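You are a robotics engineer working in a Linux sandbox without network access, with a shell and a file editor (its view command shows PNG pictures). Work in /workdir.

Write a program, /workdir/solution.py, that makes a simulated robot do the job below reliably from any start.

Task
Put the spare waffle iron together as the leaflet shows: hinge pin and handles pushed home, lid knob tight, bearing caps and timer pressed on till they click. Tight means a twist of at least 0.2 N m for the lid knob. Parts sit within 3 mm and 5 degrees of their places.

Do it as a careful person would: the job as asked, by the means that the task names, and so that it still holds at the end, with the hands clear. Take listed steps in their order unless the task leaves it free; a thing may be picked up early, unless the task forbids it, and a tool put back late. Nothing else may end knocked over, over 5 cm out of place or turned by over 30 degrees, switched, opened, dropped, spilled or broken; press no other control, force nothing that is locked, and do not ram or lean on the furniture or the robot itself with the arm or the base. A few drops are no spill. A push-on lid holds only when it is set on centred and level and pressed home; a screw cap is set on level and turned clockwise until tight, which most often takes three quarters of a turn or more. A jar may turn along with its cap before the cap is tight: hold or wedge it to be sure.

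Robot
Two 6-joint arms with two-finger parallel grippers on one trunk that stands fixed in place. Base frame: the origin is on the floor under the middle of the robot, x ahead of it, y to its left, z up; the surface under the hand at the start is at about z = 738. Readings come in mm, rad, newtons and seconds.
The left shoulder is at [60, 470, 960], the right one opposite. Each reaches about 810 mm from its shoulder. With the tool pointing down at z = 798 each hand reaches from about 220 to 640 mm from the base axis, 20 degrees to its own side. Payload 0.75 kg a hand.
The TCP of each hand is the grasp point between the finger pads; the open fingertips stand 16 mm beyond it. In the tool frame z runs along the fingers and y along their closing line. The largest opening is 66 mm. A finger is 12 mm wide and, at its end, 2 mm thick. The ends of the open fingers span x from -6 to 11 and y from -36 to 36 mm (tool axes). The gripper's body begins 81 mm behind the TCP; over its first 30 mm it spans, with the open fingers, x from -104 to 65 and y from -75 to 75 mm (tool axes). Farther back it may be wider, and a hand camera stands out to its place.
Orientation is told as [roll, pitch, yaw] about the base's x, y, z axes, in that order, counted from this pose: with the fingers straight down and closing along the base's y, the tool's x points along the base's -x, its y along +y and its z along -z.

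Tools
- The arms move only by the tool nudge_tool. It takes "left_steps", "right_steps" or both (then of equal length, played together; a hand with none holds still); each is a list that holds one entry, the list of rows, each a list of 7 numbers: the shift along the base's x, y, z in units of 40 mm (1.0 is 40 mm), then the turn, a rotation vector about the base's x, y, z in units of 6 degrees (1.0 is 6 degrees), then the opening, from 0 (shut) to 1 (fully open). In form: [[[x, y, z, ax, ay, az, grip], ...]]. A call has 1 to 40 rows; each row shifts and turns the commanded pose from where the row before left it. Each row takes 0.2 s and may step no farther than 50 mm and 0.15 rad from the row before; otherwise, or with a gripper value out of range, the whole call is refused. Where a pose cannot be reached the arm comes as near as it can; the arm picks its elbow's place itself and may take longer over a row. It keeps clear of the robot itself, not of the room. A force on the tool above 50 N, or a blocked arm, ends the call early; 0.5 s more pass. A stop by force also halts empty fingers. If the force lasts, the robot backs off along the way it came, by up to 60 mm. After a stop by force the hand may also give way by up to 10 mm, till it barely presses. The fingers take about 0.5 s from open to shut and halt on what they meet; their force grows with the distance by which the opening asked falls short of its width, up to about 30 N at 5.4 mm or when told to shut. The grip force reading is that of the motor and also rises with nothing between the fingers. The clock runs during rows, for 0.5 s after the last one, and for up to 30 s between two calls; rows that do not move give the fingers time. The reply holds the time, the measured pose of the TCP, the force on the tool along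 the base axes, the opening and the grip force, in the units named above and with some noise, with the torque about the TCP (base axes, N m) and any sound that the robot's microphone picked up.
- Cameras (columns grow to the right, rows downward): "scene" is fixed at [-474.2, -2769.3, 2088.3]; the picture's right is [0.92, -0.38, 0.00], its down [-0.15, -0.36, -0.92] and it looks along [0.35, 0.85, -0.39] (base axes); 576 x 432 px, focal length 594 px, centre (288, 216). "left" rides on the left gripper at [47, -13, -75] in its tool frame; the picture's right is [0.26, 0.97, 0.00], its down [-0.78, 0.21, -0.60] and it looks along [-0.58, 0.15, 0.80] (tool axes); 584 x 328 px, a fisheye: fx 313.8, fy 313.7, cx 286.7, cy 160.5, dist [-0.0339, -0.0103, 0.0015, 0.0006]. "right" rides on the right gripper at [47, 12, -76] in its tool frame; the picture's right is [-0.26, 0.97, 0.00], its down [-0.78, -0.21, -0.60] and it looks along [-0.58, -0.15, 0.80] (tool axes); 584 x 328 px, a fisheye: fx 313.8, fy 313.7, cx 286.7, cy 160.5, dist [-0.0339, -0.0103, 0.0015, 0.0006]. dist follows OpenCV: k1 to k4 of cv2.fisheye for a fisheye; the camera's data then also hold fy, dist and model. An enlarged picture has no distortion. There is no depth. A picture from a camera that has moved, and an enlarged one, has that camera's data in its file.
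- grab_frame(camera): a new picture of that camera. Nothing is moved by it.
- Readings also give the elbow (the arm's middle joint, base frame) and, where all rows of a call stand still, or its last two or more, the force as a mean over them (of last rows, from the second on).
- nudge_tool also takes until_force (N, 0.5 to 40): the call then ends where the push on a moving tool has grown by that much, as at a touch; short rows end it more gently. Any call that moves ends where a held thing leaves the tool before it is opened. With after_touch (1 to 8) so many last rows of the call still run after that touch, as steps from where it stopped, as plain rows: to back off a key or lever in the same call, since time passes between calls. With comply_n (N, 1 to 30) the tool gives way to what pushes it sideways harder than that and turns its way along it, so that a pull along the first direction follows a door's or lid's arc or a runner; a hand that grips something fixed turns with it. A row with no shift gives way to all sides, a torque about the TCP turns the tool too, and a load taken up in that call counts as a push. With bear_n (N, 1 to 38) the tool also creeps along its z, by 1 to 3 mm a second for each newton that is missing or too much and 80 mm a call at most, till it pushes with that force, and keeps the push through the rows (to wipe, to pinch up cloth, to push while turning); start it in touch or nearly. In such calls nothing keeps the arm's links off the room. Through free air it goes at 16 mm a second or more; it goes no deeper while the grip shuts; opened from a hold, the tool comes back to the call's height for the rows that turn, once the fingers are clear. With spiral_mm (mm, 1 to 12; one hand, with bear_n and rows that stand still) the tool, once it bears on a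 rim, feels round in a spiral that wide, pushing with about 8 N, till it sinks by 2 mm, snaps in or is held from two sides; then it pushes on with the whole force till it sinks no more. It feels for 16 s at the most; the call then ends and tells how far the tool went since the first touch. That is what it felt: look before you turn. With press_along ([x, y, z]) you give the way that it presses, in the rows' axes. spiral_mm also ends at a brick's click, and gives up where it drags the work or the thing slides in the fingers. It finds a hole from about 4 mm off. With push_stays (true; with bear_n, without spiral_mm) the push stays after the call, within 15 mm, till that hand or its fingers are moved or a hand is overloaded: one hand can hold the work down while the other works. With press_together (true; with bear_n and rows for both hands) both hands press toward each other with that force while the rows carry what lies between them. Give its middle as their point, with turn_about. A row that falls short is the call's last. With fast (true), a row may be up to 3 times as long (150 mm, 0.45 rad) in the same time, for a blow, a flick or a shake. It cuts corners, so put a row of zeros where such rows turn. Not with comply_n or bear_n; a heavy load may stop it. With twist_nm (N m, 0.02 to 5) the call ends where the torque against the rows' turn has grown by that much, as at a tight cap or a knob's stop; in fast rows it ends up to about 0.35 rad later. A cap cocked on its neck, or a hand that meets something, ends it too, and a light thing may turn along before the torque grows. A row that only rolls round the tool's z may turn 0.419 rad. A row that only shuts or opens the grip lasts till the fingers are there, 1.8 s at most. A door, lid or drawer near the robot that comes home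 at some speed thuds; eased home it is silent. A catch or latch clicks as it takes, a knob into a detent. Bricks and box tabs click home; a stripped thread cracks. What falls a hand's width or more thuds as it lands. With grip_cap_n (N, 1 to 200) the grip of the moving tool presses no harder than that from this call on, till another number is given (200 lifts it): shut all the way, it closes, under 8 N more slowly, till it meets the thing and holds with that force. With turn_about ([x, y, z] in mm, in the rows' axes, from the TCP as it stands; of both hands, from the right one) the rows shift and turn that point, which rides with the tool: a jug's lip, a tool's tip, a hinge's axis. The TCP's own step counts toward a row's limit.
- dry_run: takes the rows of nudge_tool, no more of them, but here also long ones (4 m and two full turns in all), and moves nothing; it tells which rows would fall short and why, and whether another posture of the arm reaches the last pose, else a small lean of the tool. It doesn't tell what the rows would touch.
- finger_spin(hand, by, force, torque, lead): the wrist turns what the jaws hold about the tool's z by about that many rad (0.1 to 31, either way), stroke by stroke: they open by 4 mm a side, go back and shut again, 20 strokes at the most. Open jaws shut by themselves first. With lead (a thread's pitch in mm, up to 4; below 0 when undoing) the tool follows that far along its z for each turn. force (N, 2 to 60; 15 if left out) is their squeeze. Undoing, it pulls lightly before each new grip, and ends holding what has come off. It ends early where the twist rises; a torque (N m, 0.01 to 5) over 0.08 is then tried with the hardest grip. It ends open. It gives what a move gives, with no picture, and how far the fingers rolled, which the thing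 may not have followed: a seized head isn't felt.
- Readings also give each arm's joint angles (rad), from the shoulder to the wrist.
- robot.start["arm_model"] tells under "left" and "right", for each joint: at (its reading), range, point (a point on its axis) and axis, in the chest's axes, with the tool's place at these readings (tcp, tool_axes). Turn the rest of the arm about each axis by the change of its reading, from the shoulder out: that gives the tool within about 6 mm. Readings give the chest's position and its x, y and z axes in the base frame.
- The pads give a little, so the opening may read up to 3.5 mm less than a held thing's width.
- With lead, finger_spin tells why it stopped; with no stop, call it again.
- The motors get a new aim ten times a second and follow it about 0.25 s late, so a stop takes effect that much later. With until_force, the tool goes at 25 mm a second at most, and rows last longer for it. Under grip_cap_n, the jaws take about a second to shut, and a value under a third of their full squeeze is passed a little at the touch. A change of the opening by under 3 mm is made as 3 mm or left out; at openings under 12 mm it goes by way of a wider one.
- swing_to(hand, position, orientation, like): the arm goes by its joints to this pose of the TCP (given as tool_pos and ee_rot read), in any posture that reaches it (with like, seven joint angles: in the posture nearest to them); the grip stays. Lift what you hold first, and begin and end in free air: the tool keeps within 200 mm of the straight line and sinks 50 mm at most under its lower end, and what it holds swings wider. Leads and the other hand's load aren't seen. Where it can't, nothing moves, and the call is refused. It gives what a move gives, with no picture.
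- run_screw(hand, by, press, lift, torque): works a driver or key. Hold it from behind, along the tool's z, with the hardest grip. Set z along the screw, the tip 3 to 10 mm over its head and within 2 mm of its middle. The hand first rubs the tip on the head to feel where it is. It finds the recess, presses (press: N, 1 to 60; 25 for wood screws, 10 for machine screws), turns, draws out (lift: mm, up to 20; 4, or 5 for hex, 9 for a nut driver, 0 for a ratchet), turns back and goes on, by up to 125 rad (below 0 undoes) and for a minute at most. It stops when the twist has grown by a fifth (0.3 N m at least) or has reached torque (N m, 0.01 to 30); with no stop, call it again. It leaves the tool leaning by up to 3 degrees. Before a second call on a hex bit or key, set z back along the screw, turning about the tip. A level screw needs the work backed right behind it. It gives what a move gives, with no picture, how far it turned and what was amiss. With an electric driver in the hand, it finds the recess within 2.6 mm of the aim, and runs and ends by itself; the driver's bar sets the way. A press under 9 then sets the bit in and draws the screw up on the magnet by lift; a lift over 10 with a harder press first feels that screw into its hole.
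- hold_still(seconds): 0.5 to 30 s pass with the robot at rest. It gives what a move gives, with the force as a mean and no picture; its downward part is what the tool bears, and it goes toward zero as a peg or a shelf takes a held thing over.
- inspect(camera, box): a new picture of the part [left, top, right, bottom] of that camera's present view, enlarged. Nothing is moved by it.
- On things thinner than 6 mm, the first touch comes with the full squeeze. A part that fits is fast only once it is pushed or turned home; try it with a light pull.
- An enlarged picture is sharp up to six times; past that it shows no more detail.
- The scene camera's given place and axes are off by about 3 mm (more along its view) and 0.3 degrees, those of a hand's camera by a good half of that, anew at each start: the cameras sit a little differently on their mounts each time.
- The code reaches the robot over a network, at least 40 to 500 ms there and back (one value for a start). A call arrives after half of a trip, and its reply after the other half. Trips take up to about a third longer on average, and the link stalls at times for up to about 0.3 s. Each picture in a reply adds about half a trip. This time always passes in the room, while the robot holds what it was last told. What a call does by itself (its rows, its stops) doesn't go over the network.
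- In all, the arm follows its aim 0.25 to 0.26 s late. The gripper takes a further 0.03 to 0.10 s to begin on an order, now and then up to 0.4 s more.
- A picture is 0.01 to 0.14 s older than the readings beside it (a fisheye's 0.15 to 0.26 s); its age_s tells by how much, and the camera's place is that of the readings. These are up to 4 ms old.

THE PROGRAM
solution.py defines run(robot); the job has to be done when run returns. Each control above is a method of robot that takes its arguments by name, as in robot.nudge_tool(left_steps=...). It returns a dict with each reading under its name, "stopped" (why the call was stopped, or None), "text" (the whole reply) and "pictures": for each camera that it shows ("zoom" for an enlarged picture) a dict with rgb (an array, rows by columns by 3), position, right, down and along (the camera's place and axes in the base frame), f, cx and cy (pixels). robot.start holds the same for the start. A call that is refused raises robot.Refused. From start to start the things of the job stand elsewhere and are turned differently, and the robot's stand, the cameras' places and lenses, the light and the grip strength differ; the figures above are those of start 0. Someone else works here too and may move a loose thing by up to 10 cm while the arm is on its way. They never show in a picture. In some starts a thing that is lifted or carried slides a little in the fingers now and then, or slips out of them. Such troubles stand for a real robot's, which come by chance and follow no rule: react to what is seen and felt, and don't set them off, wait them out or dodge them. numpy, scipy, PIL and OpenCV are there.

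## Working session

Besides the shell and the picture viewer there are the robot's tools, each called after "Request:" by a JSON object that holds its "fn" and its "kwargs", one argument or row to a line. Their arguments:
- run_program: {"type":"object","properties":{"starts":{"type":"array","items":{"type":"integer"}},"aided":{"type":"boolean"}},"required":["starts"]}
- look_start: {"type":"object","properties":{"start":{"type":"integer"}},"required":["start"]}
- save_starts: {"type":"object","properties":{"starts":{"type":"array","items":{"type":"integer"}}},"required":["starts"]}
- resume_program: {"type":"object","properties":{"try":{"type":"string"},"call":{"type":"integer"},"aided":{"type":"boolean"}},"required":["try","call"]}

Start 0 reads:
time: 0.0
left_tool_pos: [333.8, 115.1, 1047.2]
left_ee_rot: [0.014, 0.009, -0.004]
left_contact_force: [-0.1, 0.6, 0.6]
left_moment: [0.03, 0.03, 0.02]
left_gripper_width: 66.0
left_grasp_force: 0.0
left_joint angles: [0.915, 0.325, 0.0, 1.173, -0.002, 1.66, 0.911]
left_elbow: [153.0, 349.2, 1224.9]
right_tool_pos: [319.4, -149.0, 1060.9]
right_ee_rot: [-0.009, 0.01, 0.005]
right_contact_force: [-0.7, 0.0, 0.2]
right_moment: [-0.09, 0.06, 0.0]
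right_gripper_width: 66.0
right_grasp_force: 0.0
right_joint angles: [0.89, 0.194, 0.0, 1.319, 0.003, 1.644, 0.883]
right_elbow: [133.2, -380.0, 1243.1]
chest position: [0.1, 0.1, 959.9]
chest axes: [[1.0, 0.0, 0.0], [0.0, 1.0, 0.0], [0.0, 0.0, 1.0]]
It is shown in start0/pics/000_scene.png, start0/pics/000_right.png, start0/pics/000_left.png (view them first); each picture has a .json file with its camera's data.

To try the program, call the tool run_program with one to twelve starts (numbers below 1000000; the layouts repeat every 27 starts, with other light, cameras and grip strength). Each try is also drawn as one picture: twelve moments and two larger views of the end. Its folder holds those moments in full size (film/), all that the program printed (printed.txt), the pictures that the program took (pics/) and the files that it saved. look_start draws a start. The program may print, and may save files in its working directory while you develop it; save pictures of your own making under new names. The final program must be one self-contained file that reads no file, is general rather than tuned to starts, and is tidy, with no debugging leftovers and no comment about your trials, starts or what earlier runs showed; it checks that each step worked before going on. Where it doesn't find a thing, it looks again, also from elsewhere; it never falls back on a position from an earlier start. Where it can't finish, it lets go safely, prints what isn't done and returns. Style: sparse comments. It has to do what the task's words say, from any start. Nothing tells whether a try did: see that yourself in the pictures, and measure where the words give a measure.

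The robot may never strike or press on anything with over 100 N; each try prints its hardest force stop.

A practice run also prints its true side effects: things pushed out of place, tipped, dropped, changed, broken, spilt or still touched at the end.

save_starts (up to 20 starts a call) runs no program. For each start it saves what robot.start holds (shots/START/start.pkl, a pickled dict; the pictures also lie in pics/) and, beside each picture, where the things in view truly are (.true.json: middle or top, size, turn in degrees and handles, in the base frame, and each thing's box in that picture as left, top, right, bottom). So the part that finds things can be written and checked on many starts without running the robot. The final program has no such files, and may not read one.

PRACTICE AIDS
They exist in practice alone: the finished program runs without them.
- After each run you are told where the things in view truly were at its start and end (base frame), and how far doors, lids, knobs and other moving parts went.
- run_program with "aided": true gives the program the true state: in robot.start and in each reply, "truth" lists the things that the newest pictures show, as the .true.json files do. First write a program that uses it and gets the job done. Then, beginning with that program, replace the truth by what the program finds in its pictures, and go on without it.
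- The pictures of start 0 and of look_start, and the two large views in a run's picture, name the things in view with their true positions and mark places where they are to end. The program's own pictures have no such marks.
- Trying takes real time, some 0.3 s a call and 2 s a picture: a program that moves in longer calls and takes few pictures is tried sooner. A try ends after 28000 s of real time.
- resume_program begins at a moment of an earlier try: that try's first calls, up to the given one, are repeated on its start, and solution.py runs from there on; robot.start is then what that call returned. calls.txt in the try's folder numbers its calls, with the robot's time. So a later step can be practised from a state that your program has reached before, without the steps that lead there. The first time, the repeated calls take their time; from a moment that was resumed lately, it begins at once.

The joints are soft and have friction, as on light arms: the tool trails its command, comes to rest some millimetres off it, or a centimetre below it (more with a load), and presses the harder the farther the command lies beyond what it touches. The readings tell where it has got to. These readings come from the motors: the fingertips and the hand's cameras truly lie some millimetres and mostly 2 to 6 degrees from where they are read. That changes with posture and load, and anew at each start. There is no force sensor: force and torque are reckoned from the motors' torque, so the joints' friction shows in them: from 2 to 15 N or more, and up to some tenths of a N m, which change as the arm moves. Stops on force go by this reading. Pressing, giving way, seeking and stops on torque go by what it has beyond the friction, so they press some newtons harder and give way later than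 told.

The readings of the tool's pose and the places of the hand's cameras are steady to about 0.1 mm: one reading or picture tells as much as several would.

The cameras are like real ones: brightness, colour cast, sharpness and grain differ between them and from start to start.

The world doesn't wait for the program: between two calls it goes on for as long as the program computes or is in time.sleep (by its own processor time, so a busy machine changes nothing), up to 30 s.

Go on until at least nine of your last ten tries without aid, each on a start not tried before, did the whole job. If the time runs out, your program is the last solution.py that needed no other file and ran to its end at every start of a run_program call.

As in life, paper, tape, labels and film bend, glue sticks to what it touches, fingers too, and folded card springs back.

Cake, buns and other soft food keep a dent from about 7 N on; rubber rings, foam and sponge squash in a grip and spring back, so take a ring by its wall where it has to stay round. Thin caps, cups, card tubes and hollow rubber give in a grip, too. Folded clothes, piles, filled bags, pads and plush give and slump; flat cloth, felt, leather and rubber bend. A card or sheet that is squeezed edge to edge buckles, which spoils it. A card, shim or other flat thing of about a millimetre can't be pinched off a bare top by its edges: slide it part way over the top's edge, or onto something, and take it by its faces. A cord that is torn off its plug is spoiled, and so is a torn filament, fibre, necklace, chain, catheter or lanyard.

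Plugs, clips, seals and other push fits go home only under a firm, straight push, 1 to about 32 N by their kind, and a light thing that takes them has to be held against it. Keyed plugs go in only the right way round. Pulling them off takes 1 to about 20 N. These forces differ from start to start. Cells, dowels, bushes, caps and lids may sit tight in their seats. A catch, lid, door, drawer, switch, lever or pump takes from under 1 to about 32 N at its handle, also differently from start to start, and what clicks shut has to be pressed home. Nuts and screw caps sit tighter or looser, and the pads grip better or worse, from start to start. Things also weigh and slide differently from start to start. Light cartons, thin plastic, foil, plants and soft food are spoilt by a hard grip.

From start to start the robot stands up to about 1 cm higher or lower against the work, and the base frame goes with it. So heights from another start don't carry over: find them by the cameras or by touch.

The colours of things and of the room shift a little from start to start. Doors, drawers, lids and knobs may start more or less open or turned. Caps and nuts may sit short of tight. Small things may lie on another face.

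```bash
cd /workdir; ls -laR . | head -50; cat start0/pics/*.json; nproc; free -g; python3 -c "import cv2, scipy, numpy; print(cv2.__version__, scipy.__version__, numpy.__version__)"
```

```text
.:
total 16
drwxr-xr-x  4 agent agent 4096 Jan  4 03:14 .
drwxr-xr-x 22 root  root  4096 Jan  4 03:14 ..
drwxr-xr-x  2 agent agent 4096 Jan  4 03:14 pics
drwxr-xr-x  3 agent agent 4096 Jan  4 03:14 start0

./pics:
total 8
drwxr-xr-x 2 agent agent 4096 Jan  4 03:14 .
drwxr-xr-x 4 agent agent 4096 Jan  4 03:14 ..

./start0:
total 12
drwxr-xr-x 3 agent agent 4096 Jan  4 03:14 .
drwxr-xr-x 4 agent agent 4096 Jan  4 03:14 ..
drwxr-xr-x 2 agent agent 4096 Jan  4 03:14 pics

./start0/pics:
total 1068
drwxr-xr-x 2 agent agent   4096 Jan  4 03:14 .
drwxr-xr-x 3 agent agent   4096 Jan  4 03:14 ..
-rw-r--r-- 1 agent agent    273 Jan  1  1970 000_left.json
-rw-r--r-- 1 agent agent 317113 Jan  1  1970 000_left.png
-rw-r--r-- 1 agent agent    275 Jan  1  1970 000_right.json
-rw-r--r-- 1 agent agent 304556 Jan  1  1970 000_right.png
-rw-r--r-- 1 agent agent    196 Jan  1  1970 000_scene.json
-rw-r--r-- 1 agent agent 443283 Jan  1  1970 000_scene.png
{"position": [287.5, 101.0, 1124.3], "right": [-0.2536, 0.9672, 0.0157], "down": [0.7807, 0.1952, 0.5935], "along": [0.5709, 0.1628, -0.8046], "f": 313.8, "cx": 286.7, "cy": 160.5, "fy": 313.7, "dist": [-0.0339, -0.0103, 0.0015, 0.0006], "model": "fisheye", "age_s": 0.179}{"position": [273.6, -135.8, 1135.4], "right": [0.2505, 0.9681, -0.0106], "down": [0.7828, -0.196, 0.5906], "along": [0.5696, -0.1563, -0.8069], "f": 313.8, "cx": 286.7, "cy": 160.5, "fy": 313.7, "dist": [-0.0339, -0.0103, 0.0015, 0.0006], "model": "fisheye", "age_s": 0.244}{"position": [-474.2, -2769.3, 2088.3], "right": [0.9249, -0.3803, 0.0], "down": [-0.149, -0.3625, -0.92], "along":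 [0.3499, 0.8509, -0.3919], "f": 593.5, "cx": 288.0, "cy": 216.0, "age_s": 0.041}2
               total        used        free      shared  buff/cache   available
Mem:               3           0           3           0           0           3
Swap:              0           0           0
4.12.0 1.16.1 2.3.5
```

View /workdir/start0/pics/000_scene.png

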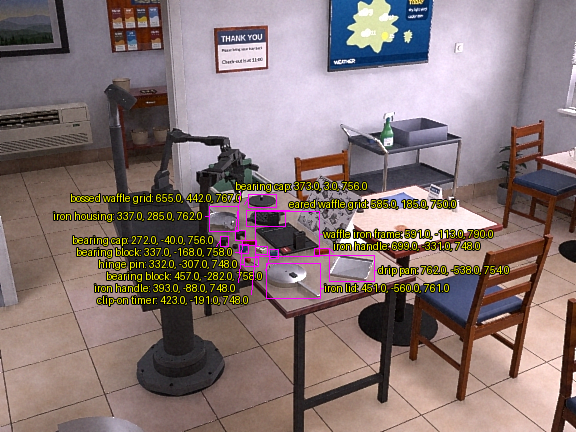

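View /workdir/start0/pics/000_right.png

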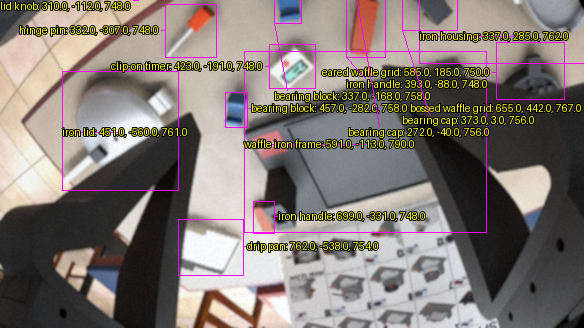

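View /workdir/start0/pics/000_left.png

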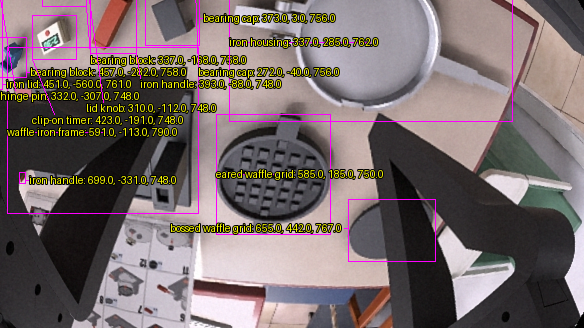

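Request:
{"fn": "save_starts", "kwargs": {
  "starts": [0,1,2,3,4,5,6,7,8,9,10,11,12,13,14,15,16,17,18,19]
}}

```text
shots/0: start.pkl, pics/000_scene.true.json, pics/000_right.true.json, pics/000_left.true.json
shots/1: start.pkl, pics/000_scene.true.json, pics/000_right.true.json, pics/000_left.true.json
shots/2: start.pkl, pics/000_scene.true.json, pics/000_right.true.json, pics/000_left.true.json
shots/3: start.pkl, pics/000_scene.true.json, pics/000_right.true.json, pics/000_left.true.json
shots/4: start.pkl, pics/000_scene.true.json, pics/000_right.true.json, pics/000_left.true.json
shots/5: start.pkl, pics/000_scene.true.json, pics/000_right.true.json, pics/000_left.true.json
shots/6: start.pkl, pics/000_scene.true.json, pics/000_right.true.json, pics/000_left.true.json
shots/7: start.pkl, pics/000_scene.true.json, pics/000_right.true.json, pics/000_left.true.json
shots/8: start.pkl, pics/000_scene.true.json, pics/000_right.true.json, pics/000_left.true.json
shots/9: start.pkl, pics/000_scene.true.json, pics/000_right.true.json, pics/000_left.true.json
shots/10: start.pkl, pics/000_scene.true.json, pics/000_right.true.json, pics/000_left.true.json
shots/11: start.pkl, pics/000_scene.true.json, pics/000_right.true.json, pics/000_left.true.json
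shots/12: start.pkl, pics/000_scene.true.json, pics/000_right.true.json, pics/000_left.true.json
shots/13: start.pkl, pics/000_scene.true.json, pics/000_right.true.json, pics/000_left.true.json
shots/14: start.pkl, pics/000_scene.true.json, pics/000_right.true.json, pics/000_left.true.json
shots/15: start.pkl, pics/000_scene.true.json, pics/000_right.true.json, pics/000_left.true.json
shots/16: start.pkl, pics/000_scene.true.json, pics/000_right.true.json, pics/000_left.true.json
shots/17: start.pkl, pics/000_scene.true.json, pics/000_right.true.json, pics/000_left.true.json
shots/18: start.pkl, pics/000_scene.true.json, pics/000_right.true.json, pics/000_left.true.json
shots/19: start.pkl, pics/000_scene.true.json, pics/000_right.true.json, pics/000_left.true.json
```

```bash
cd /workdir; ls -la shots/0 shots/0/pics; cat shots/0/pics/000_scene.true.json; echo; python3 -c "
import pickle
s=pickle.load(open('shots/0/start.pkl','rb'))
for k,v in s.items():
    if k!='pictures': print(k, v)
for k,v in s['pictures'].items():
    print(k,{a:(b if a!='rgb' else b.shape) for a,b in v.items()})
"
```

```text
shots/0:
total 1872
drwxr-xr-x  3 agent agent    4096 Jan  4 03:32 .
drwxr-xr-x 22 agent agent    4096 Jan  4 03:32 ..
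drwxr-xr-x  2 agent agent    4096 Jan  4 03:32 pics
-rw-r--r--  1 agent agent 1900662 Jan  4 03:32 start.pkl

shots/0/pics:
total 1056
drwxr-xr-x 2 agent agent   4096 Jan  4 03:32 .
drwxr-xr-x 3 agent agent   4096 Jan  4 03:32 ..
-rw-r--r-- 1 agent agent    273 Jan  1  1970 000_left.json
-rw-r--r-- 1 agent agent 308226 Jan  1  1970 000_left.png
-rw-r--r-- 1 agent agent   2555 Jan  1  1970 000_left.true.json
-rw-r--r-- 1 agent agent    275 Jan  1  1970 000_right.json
-rw-r--r-- 1 agent agent 285621 Jan  1  1970 000_right.png
-rw-r--r-- 1 agent agent   2596 Jan  1  1970 000_right.true.json
-rw-r--r-- 1 agent agent    196 Jan  1  1970 000_scene.json
-rw-r--r-- 1 agent agent 449010 Jan  1  1970 000_scene.png
-rw-r--r-- 1 agent agent   2583 Jan  1  1970 000_scene.true.json
{"time_s": 0.0, "things": [{"name": "waffle iron frame", "centre": [591.0, -113.0, 790.0], "size": [340.0, 210.0, 104.0], "yaw": -84.0, "tilt": 0, "foot_top_z": [738.0, 842.0], "box": [255, 211, 319, 256]}, {"name": "drip pan", "centre": [762.0, -538.0, 754.0], "size": [200.0, 180.0, 32.0], "yaw": -130.0, "tilt": 0, "foot_top_z": [738.0, 770.0], "box": [329, 255, 374, 281]}, {"name": "bearing block", "centre": [337.0, -168.0, 758.0], "size": [24.0, 38.0, 40.0], "yaw": -98.0, "tilt": 0, "foot_top_z": [738.0, 778.0], "box": [239, 244, 248, 253]}, {"name": "bearing block", "centre": [457.0, -282.0, 758.0], "size": [24.0, 38.0, 40.0], "yaw": 61.0, "tilt": 0, "foot_top_z": [738.0, 778.0], "box": [269, 249, 278, 258]}, {"name": "iron housing", "centre": [337.0, 285.0, 762.0], "size": [418.0, 190.0, 49.0], "yaw": 95.0, "tilt": 0, "foot_top_z": [738.0, 787.0], "box": [209, 206, 238, 231]}, {"name": "eared waffle grid", "centre": [585.0, 185.0, 750.0], "size": [174.0, 230.0, 25.0], "yaw": -87.0, "tilt": 0, "foot_top_z":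 [738.0, 763.0], "box": [246, 210, 285, 226]}, {"name": "bossed waffle grid", "centre": [655.0, 442.0, 767.0], "size": [174.0, 174.0, 57.0], "yaw": -12.0, "tilt": 0, "foot_top_z": [738.0, 795.0], "box": [248, 194, 276, 207]}, {"name": "iron lid", "centre": [451.0, -560.0, 761.0], "size": [375.0, 190.0, 46.0], "yaw": -77.0, "tilt": 0, "foot_top_z": [738.0, 784.0], "box": [266, 263, 320, 298]}, {"name": "hinge pin", "centre": [332.0, -307.0, 748.0], "size": [20.0, 90.0, 20.0], "yaw": -157.0, "tilt": 0, "foot_top_z": [738.0, 758.0], "box": [244, 257, 258, 266]}, {"name": "iron handle", "centre": [393.0, -88.0, 748.0], "size": [74.0, 24.0, 20.0], "yaw": -22.0, "tilt": 0, "foot_top_z": [738.0, 758.0], "box": [242, 240, 256, 245]}, {"name": "iron handle", "centre": [699.0, -331.0, 748.0], "size": [74.0, 24.0, 20.0], "yaw": -7.0, "tilt": 0, "foot_top_z": [738.0, 758.0], "box": [314, 248, 329, 255]}, {"name": "bearing cap", "centre": [373.0, 3.0, 756.0], "size": [31.0, 49.0, 36.0], "yaw": -58.0, "tilt": 0, "foot_top_z": [738.0, 774.0], "box": [235, 230, 245, 240]}, {"name": "bearing cap", "centre": [272.0, -40.0, 756.0], "size": [31.0, 49.0, 36.0], "yaw": 150.0, "tilt": 0, "foot_top_z": [738.0, 774.0], "box": [220, 236, 228, 246]}, {"name": "lid knob", "centre": [310.0, -112.0, 748.0], "size": [30.0, 30.0, 21.0], "yaw": -140.0, "tilt": 0, "foot_top_z": [738.0, 759.0]}, {"name": "clip-on timer", "centre": [423.0, -191.0, 748.0], "size": [48.0, 36.0, 20.0], "yaw": -64.0, "tilt": 0, "foot_top_z": [738.0, 758.0], "box": [255, 246, 267, 254]}]}
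stopped None
text time: 0.0
left_tool_pos: [333.8, 115.1, 1047.2]
left_ee_rot: [0.014, 0.009, -0.004]
left_contact_force: [-0.1, 0.6, 0.6]
left_moment: [0.03, 0.03, 0.02]
left_gripper_width: 66.0
left_grasp_force: 0.0
left_joint angles: [0.915, 0.325, 0.0, 1.173, -0.002, 1.66, 0.911]
left_elbow: [153.0, 349.2, 1224.9]
right_tool_pos: [319.4, -149.0, 1060.9]
right_ee_rot: [-0.009, 0.01, 0.005]
right_contact_force: [-0.7, 0.0, 0.2]
right_moment: [-0.09, 0.06, 0.0]
right_gripper_width: 66.0
right_grasp_force: 0.0
right_joint angles: [0.89, 0.194, 0.0, 1.319, 0.003, 1.644, 0.883]
right_elbow: [133.2, -380.0, 1243.1]
chest position: [0.1, 0.1, 959.9]
chest axes: [[1.0, 0.0, 0.0], [0.0, 1.0, 0.0], [0.0, 0.0, 1.0]]
time 0.0
left_tool_pos [333.8, 115.1, 1047.2]
left_ee_rot [0.014, 0.009, -0.004]
left_contact_force [-0.1, 0.6, 0.6]
left_moment [0.03, 0.03, 0.02]
left_gripper_width 66.0
left_grasp_force 0.0
left_joint angles [0.915, 0.325, 0.0, 1.173, -0.002, 1.66, 0.911]
left_elbow [153.0, 349.2, 1224.9]
right_tool_pos [319.4, -149.0, 1060.9]
right_ee_rot [-0.009, 0.01, 0.005]
right_contact_force [-0.7, 0.0, 0.2]
right_moment [-0.09, 0.06, 0.0]
right_gripper_width 66.0
right_grasp_force 0.0
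right_joint angles [0.89, 0.194, 0.0, 1.319, 0.003, 1.644, 0.883]
right_elbow [133.2, -380.0, 1243.1]
chest position [0.1, 0.1, 959.9]
chest axes [[1.0, 0.0, 0.0], [0.0, 1.0, 0.0], [0.0, 0.0, 1.0]]
arm_model {'left': {'at': [0.9142, 0.32515, 0.0, 1.17356, -0.00087, 1.65981, 0.91071], 'range': [[-3.05433, 3.05433], [-1.81514, 1.22173], [0.0, 0.0], [0.03491, 3.10669], [-3.05433, 3.05433], [-1.8326, 2.19911], [-3.05433, 3.05433]], 'point': [[60.0, 470.0, -48.1], [60.0, 470.0, 0.0], [60.0, 470.0, 0.0], [153.0, 349.4, 265.2], [274.7, 191.4, 279.6], [335.6, 112.3, 286.8], [334.6, 113.8, 182.1]], 'axis': [[0.0, 0.0, -1.0], [0.7921, 0.6104, 0.0], [0.0, 0.0, 0.0], [0.7921, 0.6104, 0.0], [-0.6088, 0.7901, -0.072], [0.7921, 0.6104, 0.0009], [0.0096, -0.0139, 0.9999]], 'slides': [False, False, False, False, False, False, False], 'tcp': [333.7, 115.1, 87.1], 'tool_axes': [[-1.0, 0.0027, 0.0089], [0.0028, 0.9999, 0.0139], [-0.0088, 0.0139, -0.9999]]}, 'right': {'at': [0.88942, 0.19303, 0.0, 1.31929, 0.00384, 1.64323, 0.88314], 'range': [[-3.05433, 3.05433], [-1.81514, 1.22173], [0.0, 0.0], [0.03491, 3.10669], [-3.05433, 3.05433], [-1.8326, 2.19911], [-3.05433, 3.05433]], 'point': [[60.0, -470.0, -48.0], [60.0, -470.0, 0.0], [60.0, -470.0, 0.0], [133.0, -379.9, 283.0], [258.8, -224.8, 294.7], [321.7, -147.3, 300.6], [320.4, -148.2, 195.8]], 'axis': [[0.0, 0.0, 1.0], [-0.7768, 0.6298, 0.0], [0.0, 0.0, 0.0], [-0.7768, 0.6298, 0.0], [0.6287, 0.7754, 0.0585], [-0.7769, 0.6296, 0.0037], [-0.0117, -0.0085, -0.9999]], 'slides': [False, False, False, False, False, False, False], 'tcp': [319.4, -149.0, 100.8], 'tool_axes': [[-0.9999, -0.0057, 0.0109], [-0.0058, 0.9999, -0.0084], [-0.0109, -0.0085, -0.9999]]}}
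scene {'position': array([ -474.2, -2769.3,  2088.3]), 'right': array([ 0.9249, -0.3803,  0.    ]), 'down': array([-0.149 , -0.3625, -0.92  ]), 'along': array([ 0.3499,  0.8509, -0.3919]), 'f': 593.5, 'cx': 288.0, 'cy': 216.0, 'age_s': 0.041, 'rgb': (432, 576, 3)}
right {'position': array([ 273.6, -135.8, 1135.4]), 'right': array([ 0.2505,  0.9681, -0.0106]), 'down': array([ 0.7828, -0.196 ,  0.5906]), 'along': array([ 0.5696, -0.1563, -0.8069]), 'f': 313.8, 'cx': 286.7, 'cy': 160.5, 'fy': 313.7, 'dist': array([-0.0339, -0.0103,  0.0015,  0.0006]), 'model': 'fisheye', 'age_s': 0.244, 'rgb': (328, 584, 3)}
left {'position': array([ 287.5,  101. , 1124.3]), 'right': array([-0.2536,  0.9672,  0.0157]), 'down': array([0.7807, 0.1952, 0.5935]), 'along': array([ 0.5709,  0.1628, -0.8046]), 'f': 313.8, 'cx': 286.7, 'cy': 160.5, 'fy': 313.7, 'dist': array([-0.0339, -0.0103,  0.0015,  0.0006]), 'model': 'fisheye', 'age_s': 0.179, 'rgb': (328, 584, 3)}
```

Request:
{"fn": "save_starts", "kwargs": {
  "starts": [20,21,22,23,24,25,26,27,28,54]
}}

```text
shots/20: start.pkl, pics/000_scene.true.json, pics/000_right.true.json, pics/000_left.true.json
shots/21: start.pkl, pics/000_scene.true.json, pics/000_right.true.json, pics/000_left.true.json
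shots/22: start.pkl, pics/000_scene.true.json, pics/000_right.true.json, pics/000_left.true.json
shots/23: start.pkl, pics/000_scene.true.json, pics/000_right.true.json, pics/000_left.true.json
shots/24: start.pkl, pics/000_scene.true.json, pics/000_right.true.json, pics/000_left.true.json
shots/25: start.pkl, pics/000_scene.true.json, pics/000_right.true.json, pics/000_left.true.json
shots/26: start.pkl, pics/000_scene.true.json, pics/000_right.true.json, pics/000_left.true.json
shots/27: start.pkl, pics/000_scene.true.json, pics/000_right.true.json, pics/000_left.true.json
shots/28: start.pkl, pics/000_scene.true.json, pics/000_right.true.json, pics/000_left.true.json
shots/54: start.pkl, pics/000_scene.true.json, pics/000_right.true.json, pics/000_left.true.json
```

```bash
cd /workdir; python3 -c "
import json
for s in list(range(29))+[54]:
    t=json.load(open(f'shots/{s}/pics/000_scene.true.json'))['things']
    print('START',s,len(t))
    for x in t: print('   ',x['name'].ljust(20),x['centre'],x['size'],x['yaw'],x['tilt'],x['foot_top_z'], {k:v for k,v in x.items() if k not in ('name','centre','size','yaw','tilt','foot_top_z','box')})
" > alltruth.txt; head -100 alltruth.txt
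```

```text
START 0 15
    waffle iron frame    [591.0, -113.0, 790.0] [340.0, 210.0, 104.0] -84.0 0 [738.0, 842.0] {}
    drip pan             [762.0, -538.0, 754.0] [200.0, 180.0, 32.0] -130.0 0 [738.0, 770.0] {}
    bearing block        [337.0, -168.0, 758.0] [24.0, 38.0, 40.0] -98.0 0 [738.0, 778.0] {}
    bearing block        [457.0, -282.0, 758.0] [24.0, 38.0, 40.0] 61.0 0 [738.0, 778.0] {}
    iron housing         [337.0, 285.0, 762.0] [418.0, 190.0, 49.0] 95.0 0 [738.0, 787.0] {}
    eared waffle grid    [585.0, 185.0, 750.0] [174.0, 230.0, 25.0] -87.0 0 [738.0, 763.0] {}
    bossed waffle grid   [655.0, 442.0, 767.0] [174.0, 174.0, 57.0] -12.0 0 [738.0, 795.0] {}
    iron lid             [451.0, -560.0, 761.0] [375.0, 190.0, 46.0] -77.0 0 [738.0, 784.0] {}
    hinge pin            [332.0, -307.0, 748.0] [20.0, 90.0, 20.0] -157.0 0 [738.0, 758.0] {}
    iron handle          [393.0, -88.0, 748.0] [74.0, 24.0, 20.0] -22.0 0 [738.0, 758.0] {}
    iron handle          [699.0, -331.0, 748.0] [74.0, 24.0, 20.0] -7.0 0 [738.0, 758.0] {}
    bearing cap          [373.0, 3.0, 756.0] [31.0, 49.0, 36.0] -58.0 0 [738.0, 774.0] {}
    bearing cap          [272.0, -40.0, 756.0] [31.0, 49.0, 36.0] 150.0 0 [738.0, 774.0] {}
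    lid knob             [310.0, -112.0, 748.0] [30.0, 30.0, 21.0] -140.0 0 [738.0, 759.0] {}
    clip-on timer        [423.0, -191.0, 748.0] [48.0, 36.0, 20.0] -64.0 0 [738.0, 758.0] {}
START 1 15
    waffle iron frame    [635.0, -116.0, 795.0] [340.0, 210.0, 104.0] -85.0 0 [743.0, 847.0] {}
    drip pan             [701.0, -568.0, 759.0] [200.0, 180.0, 32.0] 25.0 0 [743.0, 775.0] {}
    bearing block        [434.0, -18.0, 763.0] [24.0, 38.0, 40.0] -117.0 0 [743.0, 783.0] {}
    bearing block        [462.0, -115.0, 763.0] [24.0, 38.0, 40.0] -97.0 0 [743.0, 783.0] {}
    iron housing         [371.0, 271.0, 767.0] [418.0, 190.0, 49.0] -84.0 0 [743.0, 792.0] {}
    eared waffle grid    [628.0, 184.0, 755.0] [174.0, 230.0, 25.0] -86.0 0 [743.0, 768.0] {}
    bossed waffle grid   [669.0, 393.0, 772.0] [174.0, 174.0, 57.0] -89.0 0 [743.0, 800.0] {}
    iron lid             [447.0, -562.0, 766.0] [375.0, 190.0, 46.0] -86.0 0 [743.0, 789.0] {}
    hinge pin            [456.0, -183.0, 753.0] [20.0, 90.0, 20.0] -80.0 0 [743.0, 763.0] {}
    iron handle          [457.0, -282.0, 753.0] [74.0, 24.0, 20.0] -134.0 0 [743.0, 763.0] {}
    iron handle          [742.0, -358.0, 753.0] [74.0, 24.0, 20.0] 100.0 0 [743.0, 763.0] {}
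    bearing cap          [363.0, -200.0, 761.0] [31.0, 49.0, 36.0] -23.0 0 [743.0, 779.0] {}
    bearing cap          [391.0, -82.0, 761.0] [31.0, 49.0, 36.0] -168.0 0 [743.0, 779.0] {}
    lid knob             [329.0, -304.0, 753.0] [30.0, 30.0, 21.0] 129.0 0 [743.0, 764.0] {}
    clip-on timer        [313.0, -25.0, 753.0] [48.0, 36.0, 20.0] -69.0 0 [743.0, 763.0] {}
START 2 15
    waffle iron frame    [586.0, -157.0, 796.0] [340.0, 210.0, 104.0] -91.0 0 [744.0, 848.0] {}
    drip pan             [635.0, -626.0, 760.0] [200.0, 180.0, 32.0] -34.0 0 [744.0, 776.0] {}
    bearing block        [375.0, -37.0, 764.0] [24.0, 38.0, 40.0] -154.0 0 [744.0, 784.0] {}
    bearing block        [265.0, -93.0, 764.0] [24.0, 38.0, 40.0] 77.0 0 [744.0, 784.0] {}
    iron housing         [377.0, 255.0, 768.0] [418.0, 190.0, 49.0] -89.0 0 [744.0, 793.0] {}
    eared waffle grid    [610.0, 142.0, 756.0] [174.0, 230.0, 25.0] -91.0 0 [744.0, 769.0] {}
    bossed waffle grid   [697.0, 367.0, 773.0] [174.0, 174.0, 57.0] -17.0 0 [744.0, 801.0] {}
    iron lid             [370.0, -579.0, 767.0] [375.0, 190.0, 46.0] -95.0 0 [744.0, 790.0] {}
    hinge pin            [408.0, -232.0, 754.0] [20.0, 90.0, 20.0] -179.0 0 [744.0, 764.0] {}
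    iron handle          [656.0, -404.0, 754.0] [74.0, 24.0, 20.0] -153.0 0 [744.0, 764.0] {}
    iron handle          [540.0, -387.0, 754.0] [74.0, 24.0, 20.0] 31.0 0 [744.0, 764.0] {}
    bearing cap          [436.0, -104.0, 762.0] [31.0, 49.0, 36.0] -120.0 0 [744.0, 780.0] {}
    bearing cap          [309.0, -152.0, 762.0] [31.0, 49.0, 36.0] 5.0 0 [744.0, 780.0] {}
    lid knob             [301.0, -216.0, 754.0] [30.0, 30.0, 21.0] -180.0 0 [744.0, 765.0] {}
    clip-on timer        [343.0, -273.0, 754.0] [48.0, 36.0, 20.0] -162.0 0 [744.0, 764.0] {}
START 3 15
    waffle iron frame    [618.0, -188.0, 800.0] [340.0, 210.0, 104.0] -90.0 0 [748.0, 852.0] {}
    drip pan             [723.0, -656.0, 764.0] [200.0, 180.0, 32.0] -155.0 0 [748.0, 780.0] {}
    bearing block        [316.0, -112.0, 768.0] [24.0, 38.0, 40.0] -37.0 0 [748.0, 788.0] {}
    bearing block        [393.0, -385.0, 768.0] [24.0, 38.0, 40.0] 3.0 0 [748.0, 788.0] {}
    iron housing         [408.0, 216.0, 773.0] [418.0, 190.0, 49.0] -91.0 0 [748.0, 797.0] {}
    eared waffle grid    [636.0, 101.0, 761.0] [174.0, 230.0, 25.0] -90.0 0 [748.0, 773.0] {}
    bossed waffle grid   [674.0, 314.0, 777.0] [174.0, 174.0, 57.0] 77.0 0 [748.0, 806.0] {}
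    iron lid             [388.0, -639.0, 771.0] [375.0, 190.0, 46.0] -92.0 0 [748.0, 794.0] {}
    hinge pin            [348.0, -264.0, 758.0] [20.0, 90.0, 20.0] -71.0 0 [748.0, 768.0] {}
    iron handle          [473.0, -294.0, 758.0] [74.0, 24.0, 20.0] -78.0 0 [748.0, 768.0] {}
    iron handle          [650.0, -466.0, 758.0] [74.0, 24.0, 20.0] -37.0 0 [748.0, 768.0] {}
    bearing cap          [447.0, -36.0, 766.0] [31.0, 49.0, 36.0] -110.0 0 [748.0, 784.0] {}
    bearing cap          [318.0, -356.0, 766.0] [31.0, 49.0, 36.0] -24.0 0 [748.0, 784.0] {}
    lid knob             [384.0, -97.0, 759.0] [30.0, 30.0, 21.0] 172.0 0 [748.0, 769.0] {}
    clip-on timer        [446.0, -193.0, 758.0] [48.0, 36.0, 20.0] -122.0 0 [748.0, 768.0] {}
START 4 15
    waffle iron frame    [683.0, -225.0, 796.0] [340.0, 210.0, 104.0] -90.0 0 [744.0, 848.0] {}
    drip pan             [757.0, -643.0, 760.0] [200.0, 180.0, 32.0] -39.0 0 [744.0, 776.0] {}
    bearing block        [353.0, -309.0, 764.0] [24.0, 38.0, 40.0] -163.0 0 [744.0, 784.0] {}
    bearing block        [529.0, -113.0, 764.0] [24.0, 38.0, 40.0] -139.0 0 [744.0, 784.0] {}
    iron housing         [426.0, 138.0, 768.0] [418.0, 190.0, 49.0] -91.0 0 [744.0, 793.0] {}
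    eared waffle grid    [683.0, 103.0, 756.0] [174.0, 230.0, 25.0] -88.0 0 [744.0, 769.0] {}
    bossed waffle grid   [717.0, 330.0, 773.0] [174.0, 174.0, 57.0] 2.0 0 [744.0, 801.0] {}
    iron lid             [444.0, -664.0, 767.0] [375.0, 190.0, 46.0] -90.0 0 [744.0, 790.0] {}
    hinge pin            [490.0, -237.0, 754.0] [20.0, 90.0, 20.0] -53.0 0 [744.0, 764.0] {}
    iron handle          [487.0, -331.0, 754.0] [74.0, 24.0, 20.0] -112.0 0 [744.0, 764.0] {}
    iron handle          [578.0, -451.0, 754.0] [74.0, 24.0, 20.0] -80.0 0 [744.0, 764.0] {}
    bearing cap          [336.0, -138.0, 762.0] [31.0, 49.0, 36.0] 174.0 0 [744.0, 780.0] {}
    bearing cap          [435.0, -149.0, 762.0] [31.0, 49.0, 36.0] 49.0 0 [744.0, 780.0] {}
    lid knob             [382.0, -382.0, 754.0] [30.0, 30.0, 21.0] 176.0 0 [744.0, 765.0] {}
    clip-on timer        [711.0, -449.0, 754.0] [48.0, 36.0, 20.0] 13.0 0 [744.0, 764.0] {}
START 5 15
    waffle iron frame    [685.0, -141.0, 798.0] [340.0, 210.0, 104.0] -92.0 0 [746.0, 850.0] {}
    drip pan             [765.0, -563.0, 762.0] [200.0, 180.0, 32.0] -6.0 0 [746.0, 778.0] {}
    bearing block        [357.0, -62.0, 766.0] [24.0, 38.0, 40.0] -157.0 0 [746.0, 786.0] {}
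    bearing block        [444.0, -127.0, 766.0] [24.0, 38.0, 40.0] -57.0 0 [746.0, 786.0] {}
    iron housing         [442.0, 226.0, 770.0] [418.0, 190.0, 49.0] -93.0 0 [746.0, 795.0] {}
    eared waffle grid    [694.0, 146.0, 758.0] [174.0, 230.0, 25.0] -90.0 0 [746.0, 771.0] {}
    bossed waffle grid   [755.0, 370.0, 775.0] [174.0, 174.0, 57.0] -108.0 0 [746.0, 803.0] {}
    iron lid             [437.0, -549.0, 769.0] [375.0, 190.0, 46.0] -90.0 0 [746.0, 792.0] {}
    hinge pin            [369.0, -215.0, 756.0] [20.0, 90.0, 20.0] 131.0 0 [746.0, 766.0] {}
    iron handle          [525.0, -297.0, 756.0] [74.0, 24.0, 20.0] -90.0 0 [746.0, 766.0] {}
    iron handle          [592.0, -437.0, 756.0] [74.0, 24.0, 20.0] 3.0 0 [746.0, 766.0] {}
    bearing cap          [455.0, -61.0, 764.0] [31.0, 49.0, 36.0] 82.0 0 [746.0, 782.0] {}
    bearing cap          [367.0, -131.0, 764.0] [31.0, 49.0, 36.0] -114.0 0 [746.0, 782.0] {}
    lid knob             [442.0, -187.0, 756.0] [30.0, 30.0, 21.0] 5.0 0 [746.0, 767.0] {}
    clip-on timer        [730.0, -376.0, 756.0] [48.0, 36.0, 20.0] -122.0 0 [746.0, 766.0] {}
START 6 15
    waffle iron frame    [627.0, -140.0, 801.0] [340.0, 210.0, 104.0] -92.0 0 [749.0, 853.0] {}
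    drip pan             [613.0, -630.0, 765.0] [200.0, 180.0, 32.0] 10.0 0 [749.0, 781.0] {}
    bearing block        [429.0, -101.0, 769.0] [24.0, 38.0, 40.0] 60.0 0 [749.0, 789.0] {}
```

Create /workdir/solution.py:
```python
import numpy as np
from PIL import Image


def run(robot):
    r = robot.inspect(camera="scene", box=[200, 160, 390, 310])
    print(r["text"])
    r = robot.inspect(camera="scene", box=[285, 170, 370, 240])
    r = robot.inspect(camera="scene", box=[205, 190, 300, 265])
    r = robot.inspect(camera="scene", box=[235, 205, 330, 275])
    r = robot.inspect(camera="right", box=[270, 190, 490, 328])
    print(r["text"])
    print({k: v for k, v in r["pictures"]["zoom"].items() if k != "rgb"}, r["pictures"]["zoom"]["rgb"].shape)
    r = robot.inspect(camera="right", box=[230, 90, 490, 230])
    r = robot.inspect(camera="right", box=[150, 0, 400, 130])
    r = robot.inspect(camera="right", box=[50, 60, 260, 200])
    r = robot.inspect(camera="left", box=[200, 0, 450, 130])
    r = robot.inspect(camera="left", box=[140, 100, 350, 240])
    print(r.keys())
```

```text
New file created successfully at /workdir/solution.py
```

Request:
{"fn": "run_program", "kwargs": {
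  "starts": [0],
  "aided": true
}}

```text
start 0: the program ran to its end; ended at 2 s after 10 calls; force stops 0; side effects: none; picture: runs/003_start0/film.png
truly, at the start (base frame, mm): waffle iron frame middle [591.0, -113.0, 790.0], turned -84.0 degrees; drip pan middle [762.0, -538.0, 754.0], turned -130.0 degrees; bearing block middle [337.0, -168.0, 758.0], turned -98.0 degrees; bearing block middle [457.0, -282.0, 758.0], turned 61.0 degrees; iron housing middle [337.0, 285.0, 762.0], turned 95.0 degrees; eared waffle grid middle [585.0, 185.0, 750.0], turned -87.0 degrees; bossed waffle grid middle [655.0, 442.0, 767.0], turned -12.0 degrees; iron lid middle [451.0, -560.0, 761.0], turned -77.0 degrees; hinge pin middle [332.0, -307.0, 748.0], turned -157.0 degrees; iron handle middle [393.0, -88.0, 748.0], turned -22.0 degrees; iron handle middle [699.0, -331.0, 748.0], turned -7.0 degrees; bearing cap middle [373.0, 3.0, 756.0], turned -58.0 degrees; bearing cap middle [272.0, -40.0, 756.0], turned 150.0 degrees; lid knob middle [310.0, -112.0, 748.0], turned -140.0 degrees; clip-on timer middle [423.0, -191.0, 748.0], turned -64.0 degrees
truly, at the end (base frame, mm): waffle iron frame middle [591.0, -113.0, 790.0], turned -84.0 degrees; drip pan middle [762.0, -538.0, 754.0], turned -130.0 degrees; bearing block middle [337.0, -168.0, 758.0], turned -98.0 degrees; bearing block middle [457.0, -282.0, 758.0], turned 61.0 degrees; iron housing middle [337.0, 285.0, 762.0], turned 95.0 degrees; eared waffle grid middle [585.0, 185.0, 750.0], turned -87.0 degrees; bossed waffle grid middle [655.0, 442.0, 767.0], turned -12.0 degrees; iron lid middle [451.0, -560.0, 761.0], turned -77.0 degrees; hinge pin middle [332.0, -307.0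, 748.0], turned -157.0 degrees; iron handle middle [393.0, -88.0, 748.0], turned -22.0 degrees; iron handle middle [699.0, -331.0, 748.0], turned -7.0 degrees; bearing cap middle [373.0, 3.0, 756.0], turned -58.0 degrees; bearing cap middle [272.0, -40.0, 756.0], turned 150.0 degrees; lid knob middle [310.0, -112.0, 748.0], turned -140.0 degrees; clip-on timer middle [423.0, -191.0, 748.0], turned -64.0 degrees
2.88 times; it has an f, cx and cy of its own
1.93 times; it has an f, cx and cy of its own
{'position': array([ 273.7, -135.9, 1135.3]), 'right': array([ 0.2505,  0.9681, -0.011 ]), 'down': array([ 0.7823, -0.1957,  0.5913]), 'along': array([ 0.5702, -0.1568, -0.8064]), 'f': 604.1, 'cx': 35.9, 'cy': 37.6, 'age_s': 0.232} (584, 584, 3)
dict_keys(['stopped', 'text', '2.54 times; it has an f, cx and cy of its own', 'truth', 'pictures'])
```

```bash
cd /workdir; ls -R runs; cat runs/003_start0/calls.txt
```

```text
runs:
003_start0

runs/003_start0:
calls.txt
film
film.png
pics
printed.txt
solution.py

runs/003_start0/film:
00_0s.png
01_0s.png
02_0s.png
03_0s.png
04_0s.png
05_0s.png
06_2s.png
07_2s.png
08_2s.png
09_2s.png
10_2s.png
11_2s.png

runs/003_start0/pics:
000_left.json
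000_left.png
000_right.json
000_right.png
000_scene.json
000_scene.png
001_zoom.json
001_zoom.png
002_zoom.json
002_zoom.png
003_zoom.json
003_zoom.png
004_zoom.json
004_zoom.png
005_zoom.json
005_zoom.png
006_zoom.json
006_zoom.png
007_zoom.json
007_zoom.png
008_zoom.json
008_zoom.png
009_zoom.json
009_zoom.png
010_zoom.json
010_zoom.png
1 0.1 s inspect
2 0.6 s inspect
3 0.8 s inspect
4 0.9 s inspect
5 1.1 s inspect
6 1.4 s inspect
7 1.6 s inspect
8 1.8 s inspect
9 2.0 s inspect
10 2.2 s inspect
```

View /workdir/runs/003_start0/film.png

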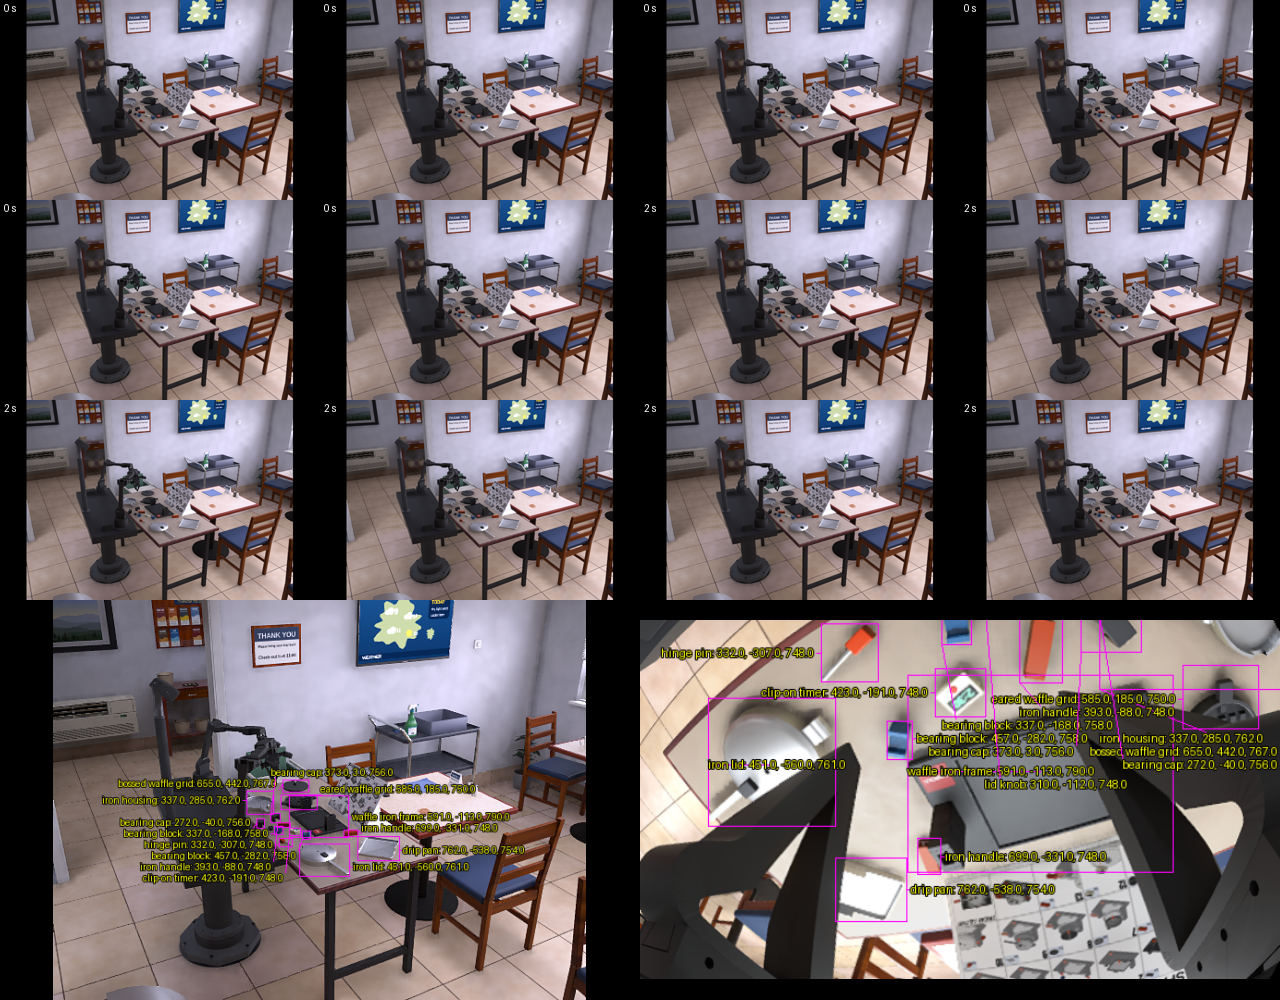

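```bash
cd /workdir; mkdir -p tmp; cat > mont.py <<'EOF'
import sys
from PIL import Image, ImageDraw
def mont(files,out,cols=3,scale=1.0,rot=0):
    ims=[Image.open(f).convert('RGB') for f in files]
    if rot: ims=[i.rotate(rot,expand=True) for i in ims]
    ims=[i.resize((int(i.width*scale),int(i.height*scale)),Image.LANCZOS) if scale!=1 else i for i in ims]
    w=max(i.width for i in ims);h=max(i.height for i in ims)
    rows=(len(ims)+cols-1)//cols
    M=Image.new('RGB',(w*cols,h*rows))
    for k,i in enumerate(ims):
        ImageDraw.Draw(i).text((3,3),files[k].split('/')[-1],fill=(255,255,0))
        M.paste(i,((k%cols)*w,(k//cols)*h))
    M.save(out)
if __name__=='__main__':
    out=sys.argv[1];cols=int(sys.argv[2]);scale=float(sys.argv[3]);rot=int(sys.argv[4])
    mont(sys.argv[5:],out,cols,scale,rot)
EOF
python3 mont.py tmp/a.png 2 1.3 0 runs/003_start0/pics/00[1-4]_zoom.png; python3 mont.py tmp/b.png 3 1 180 runs/003_start0/pics/00[5-9]_zoom.png runs/003_start0/pics/010_zoom.png
```

```text
(no output)
```

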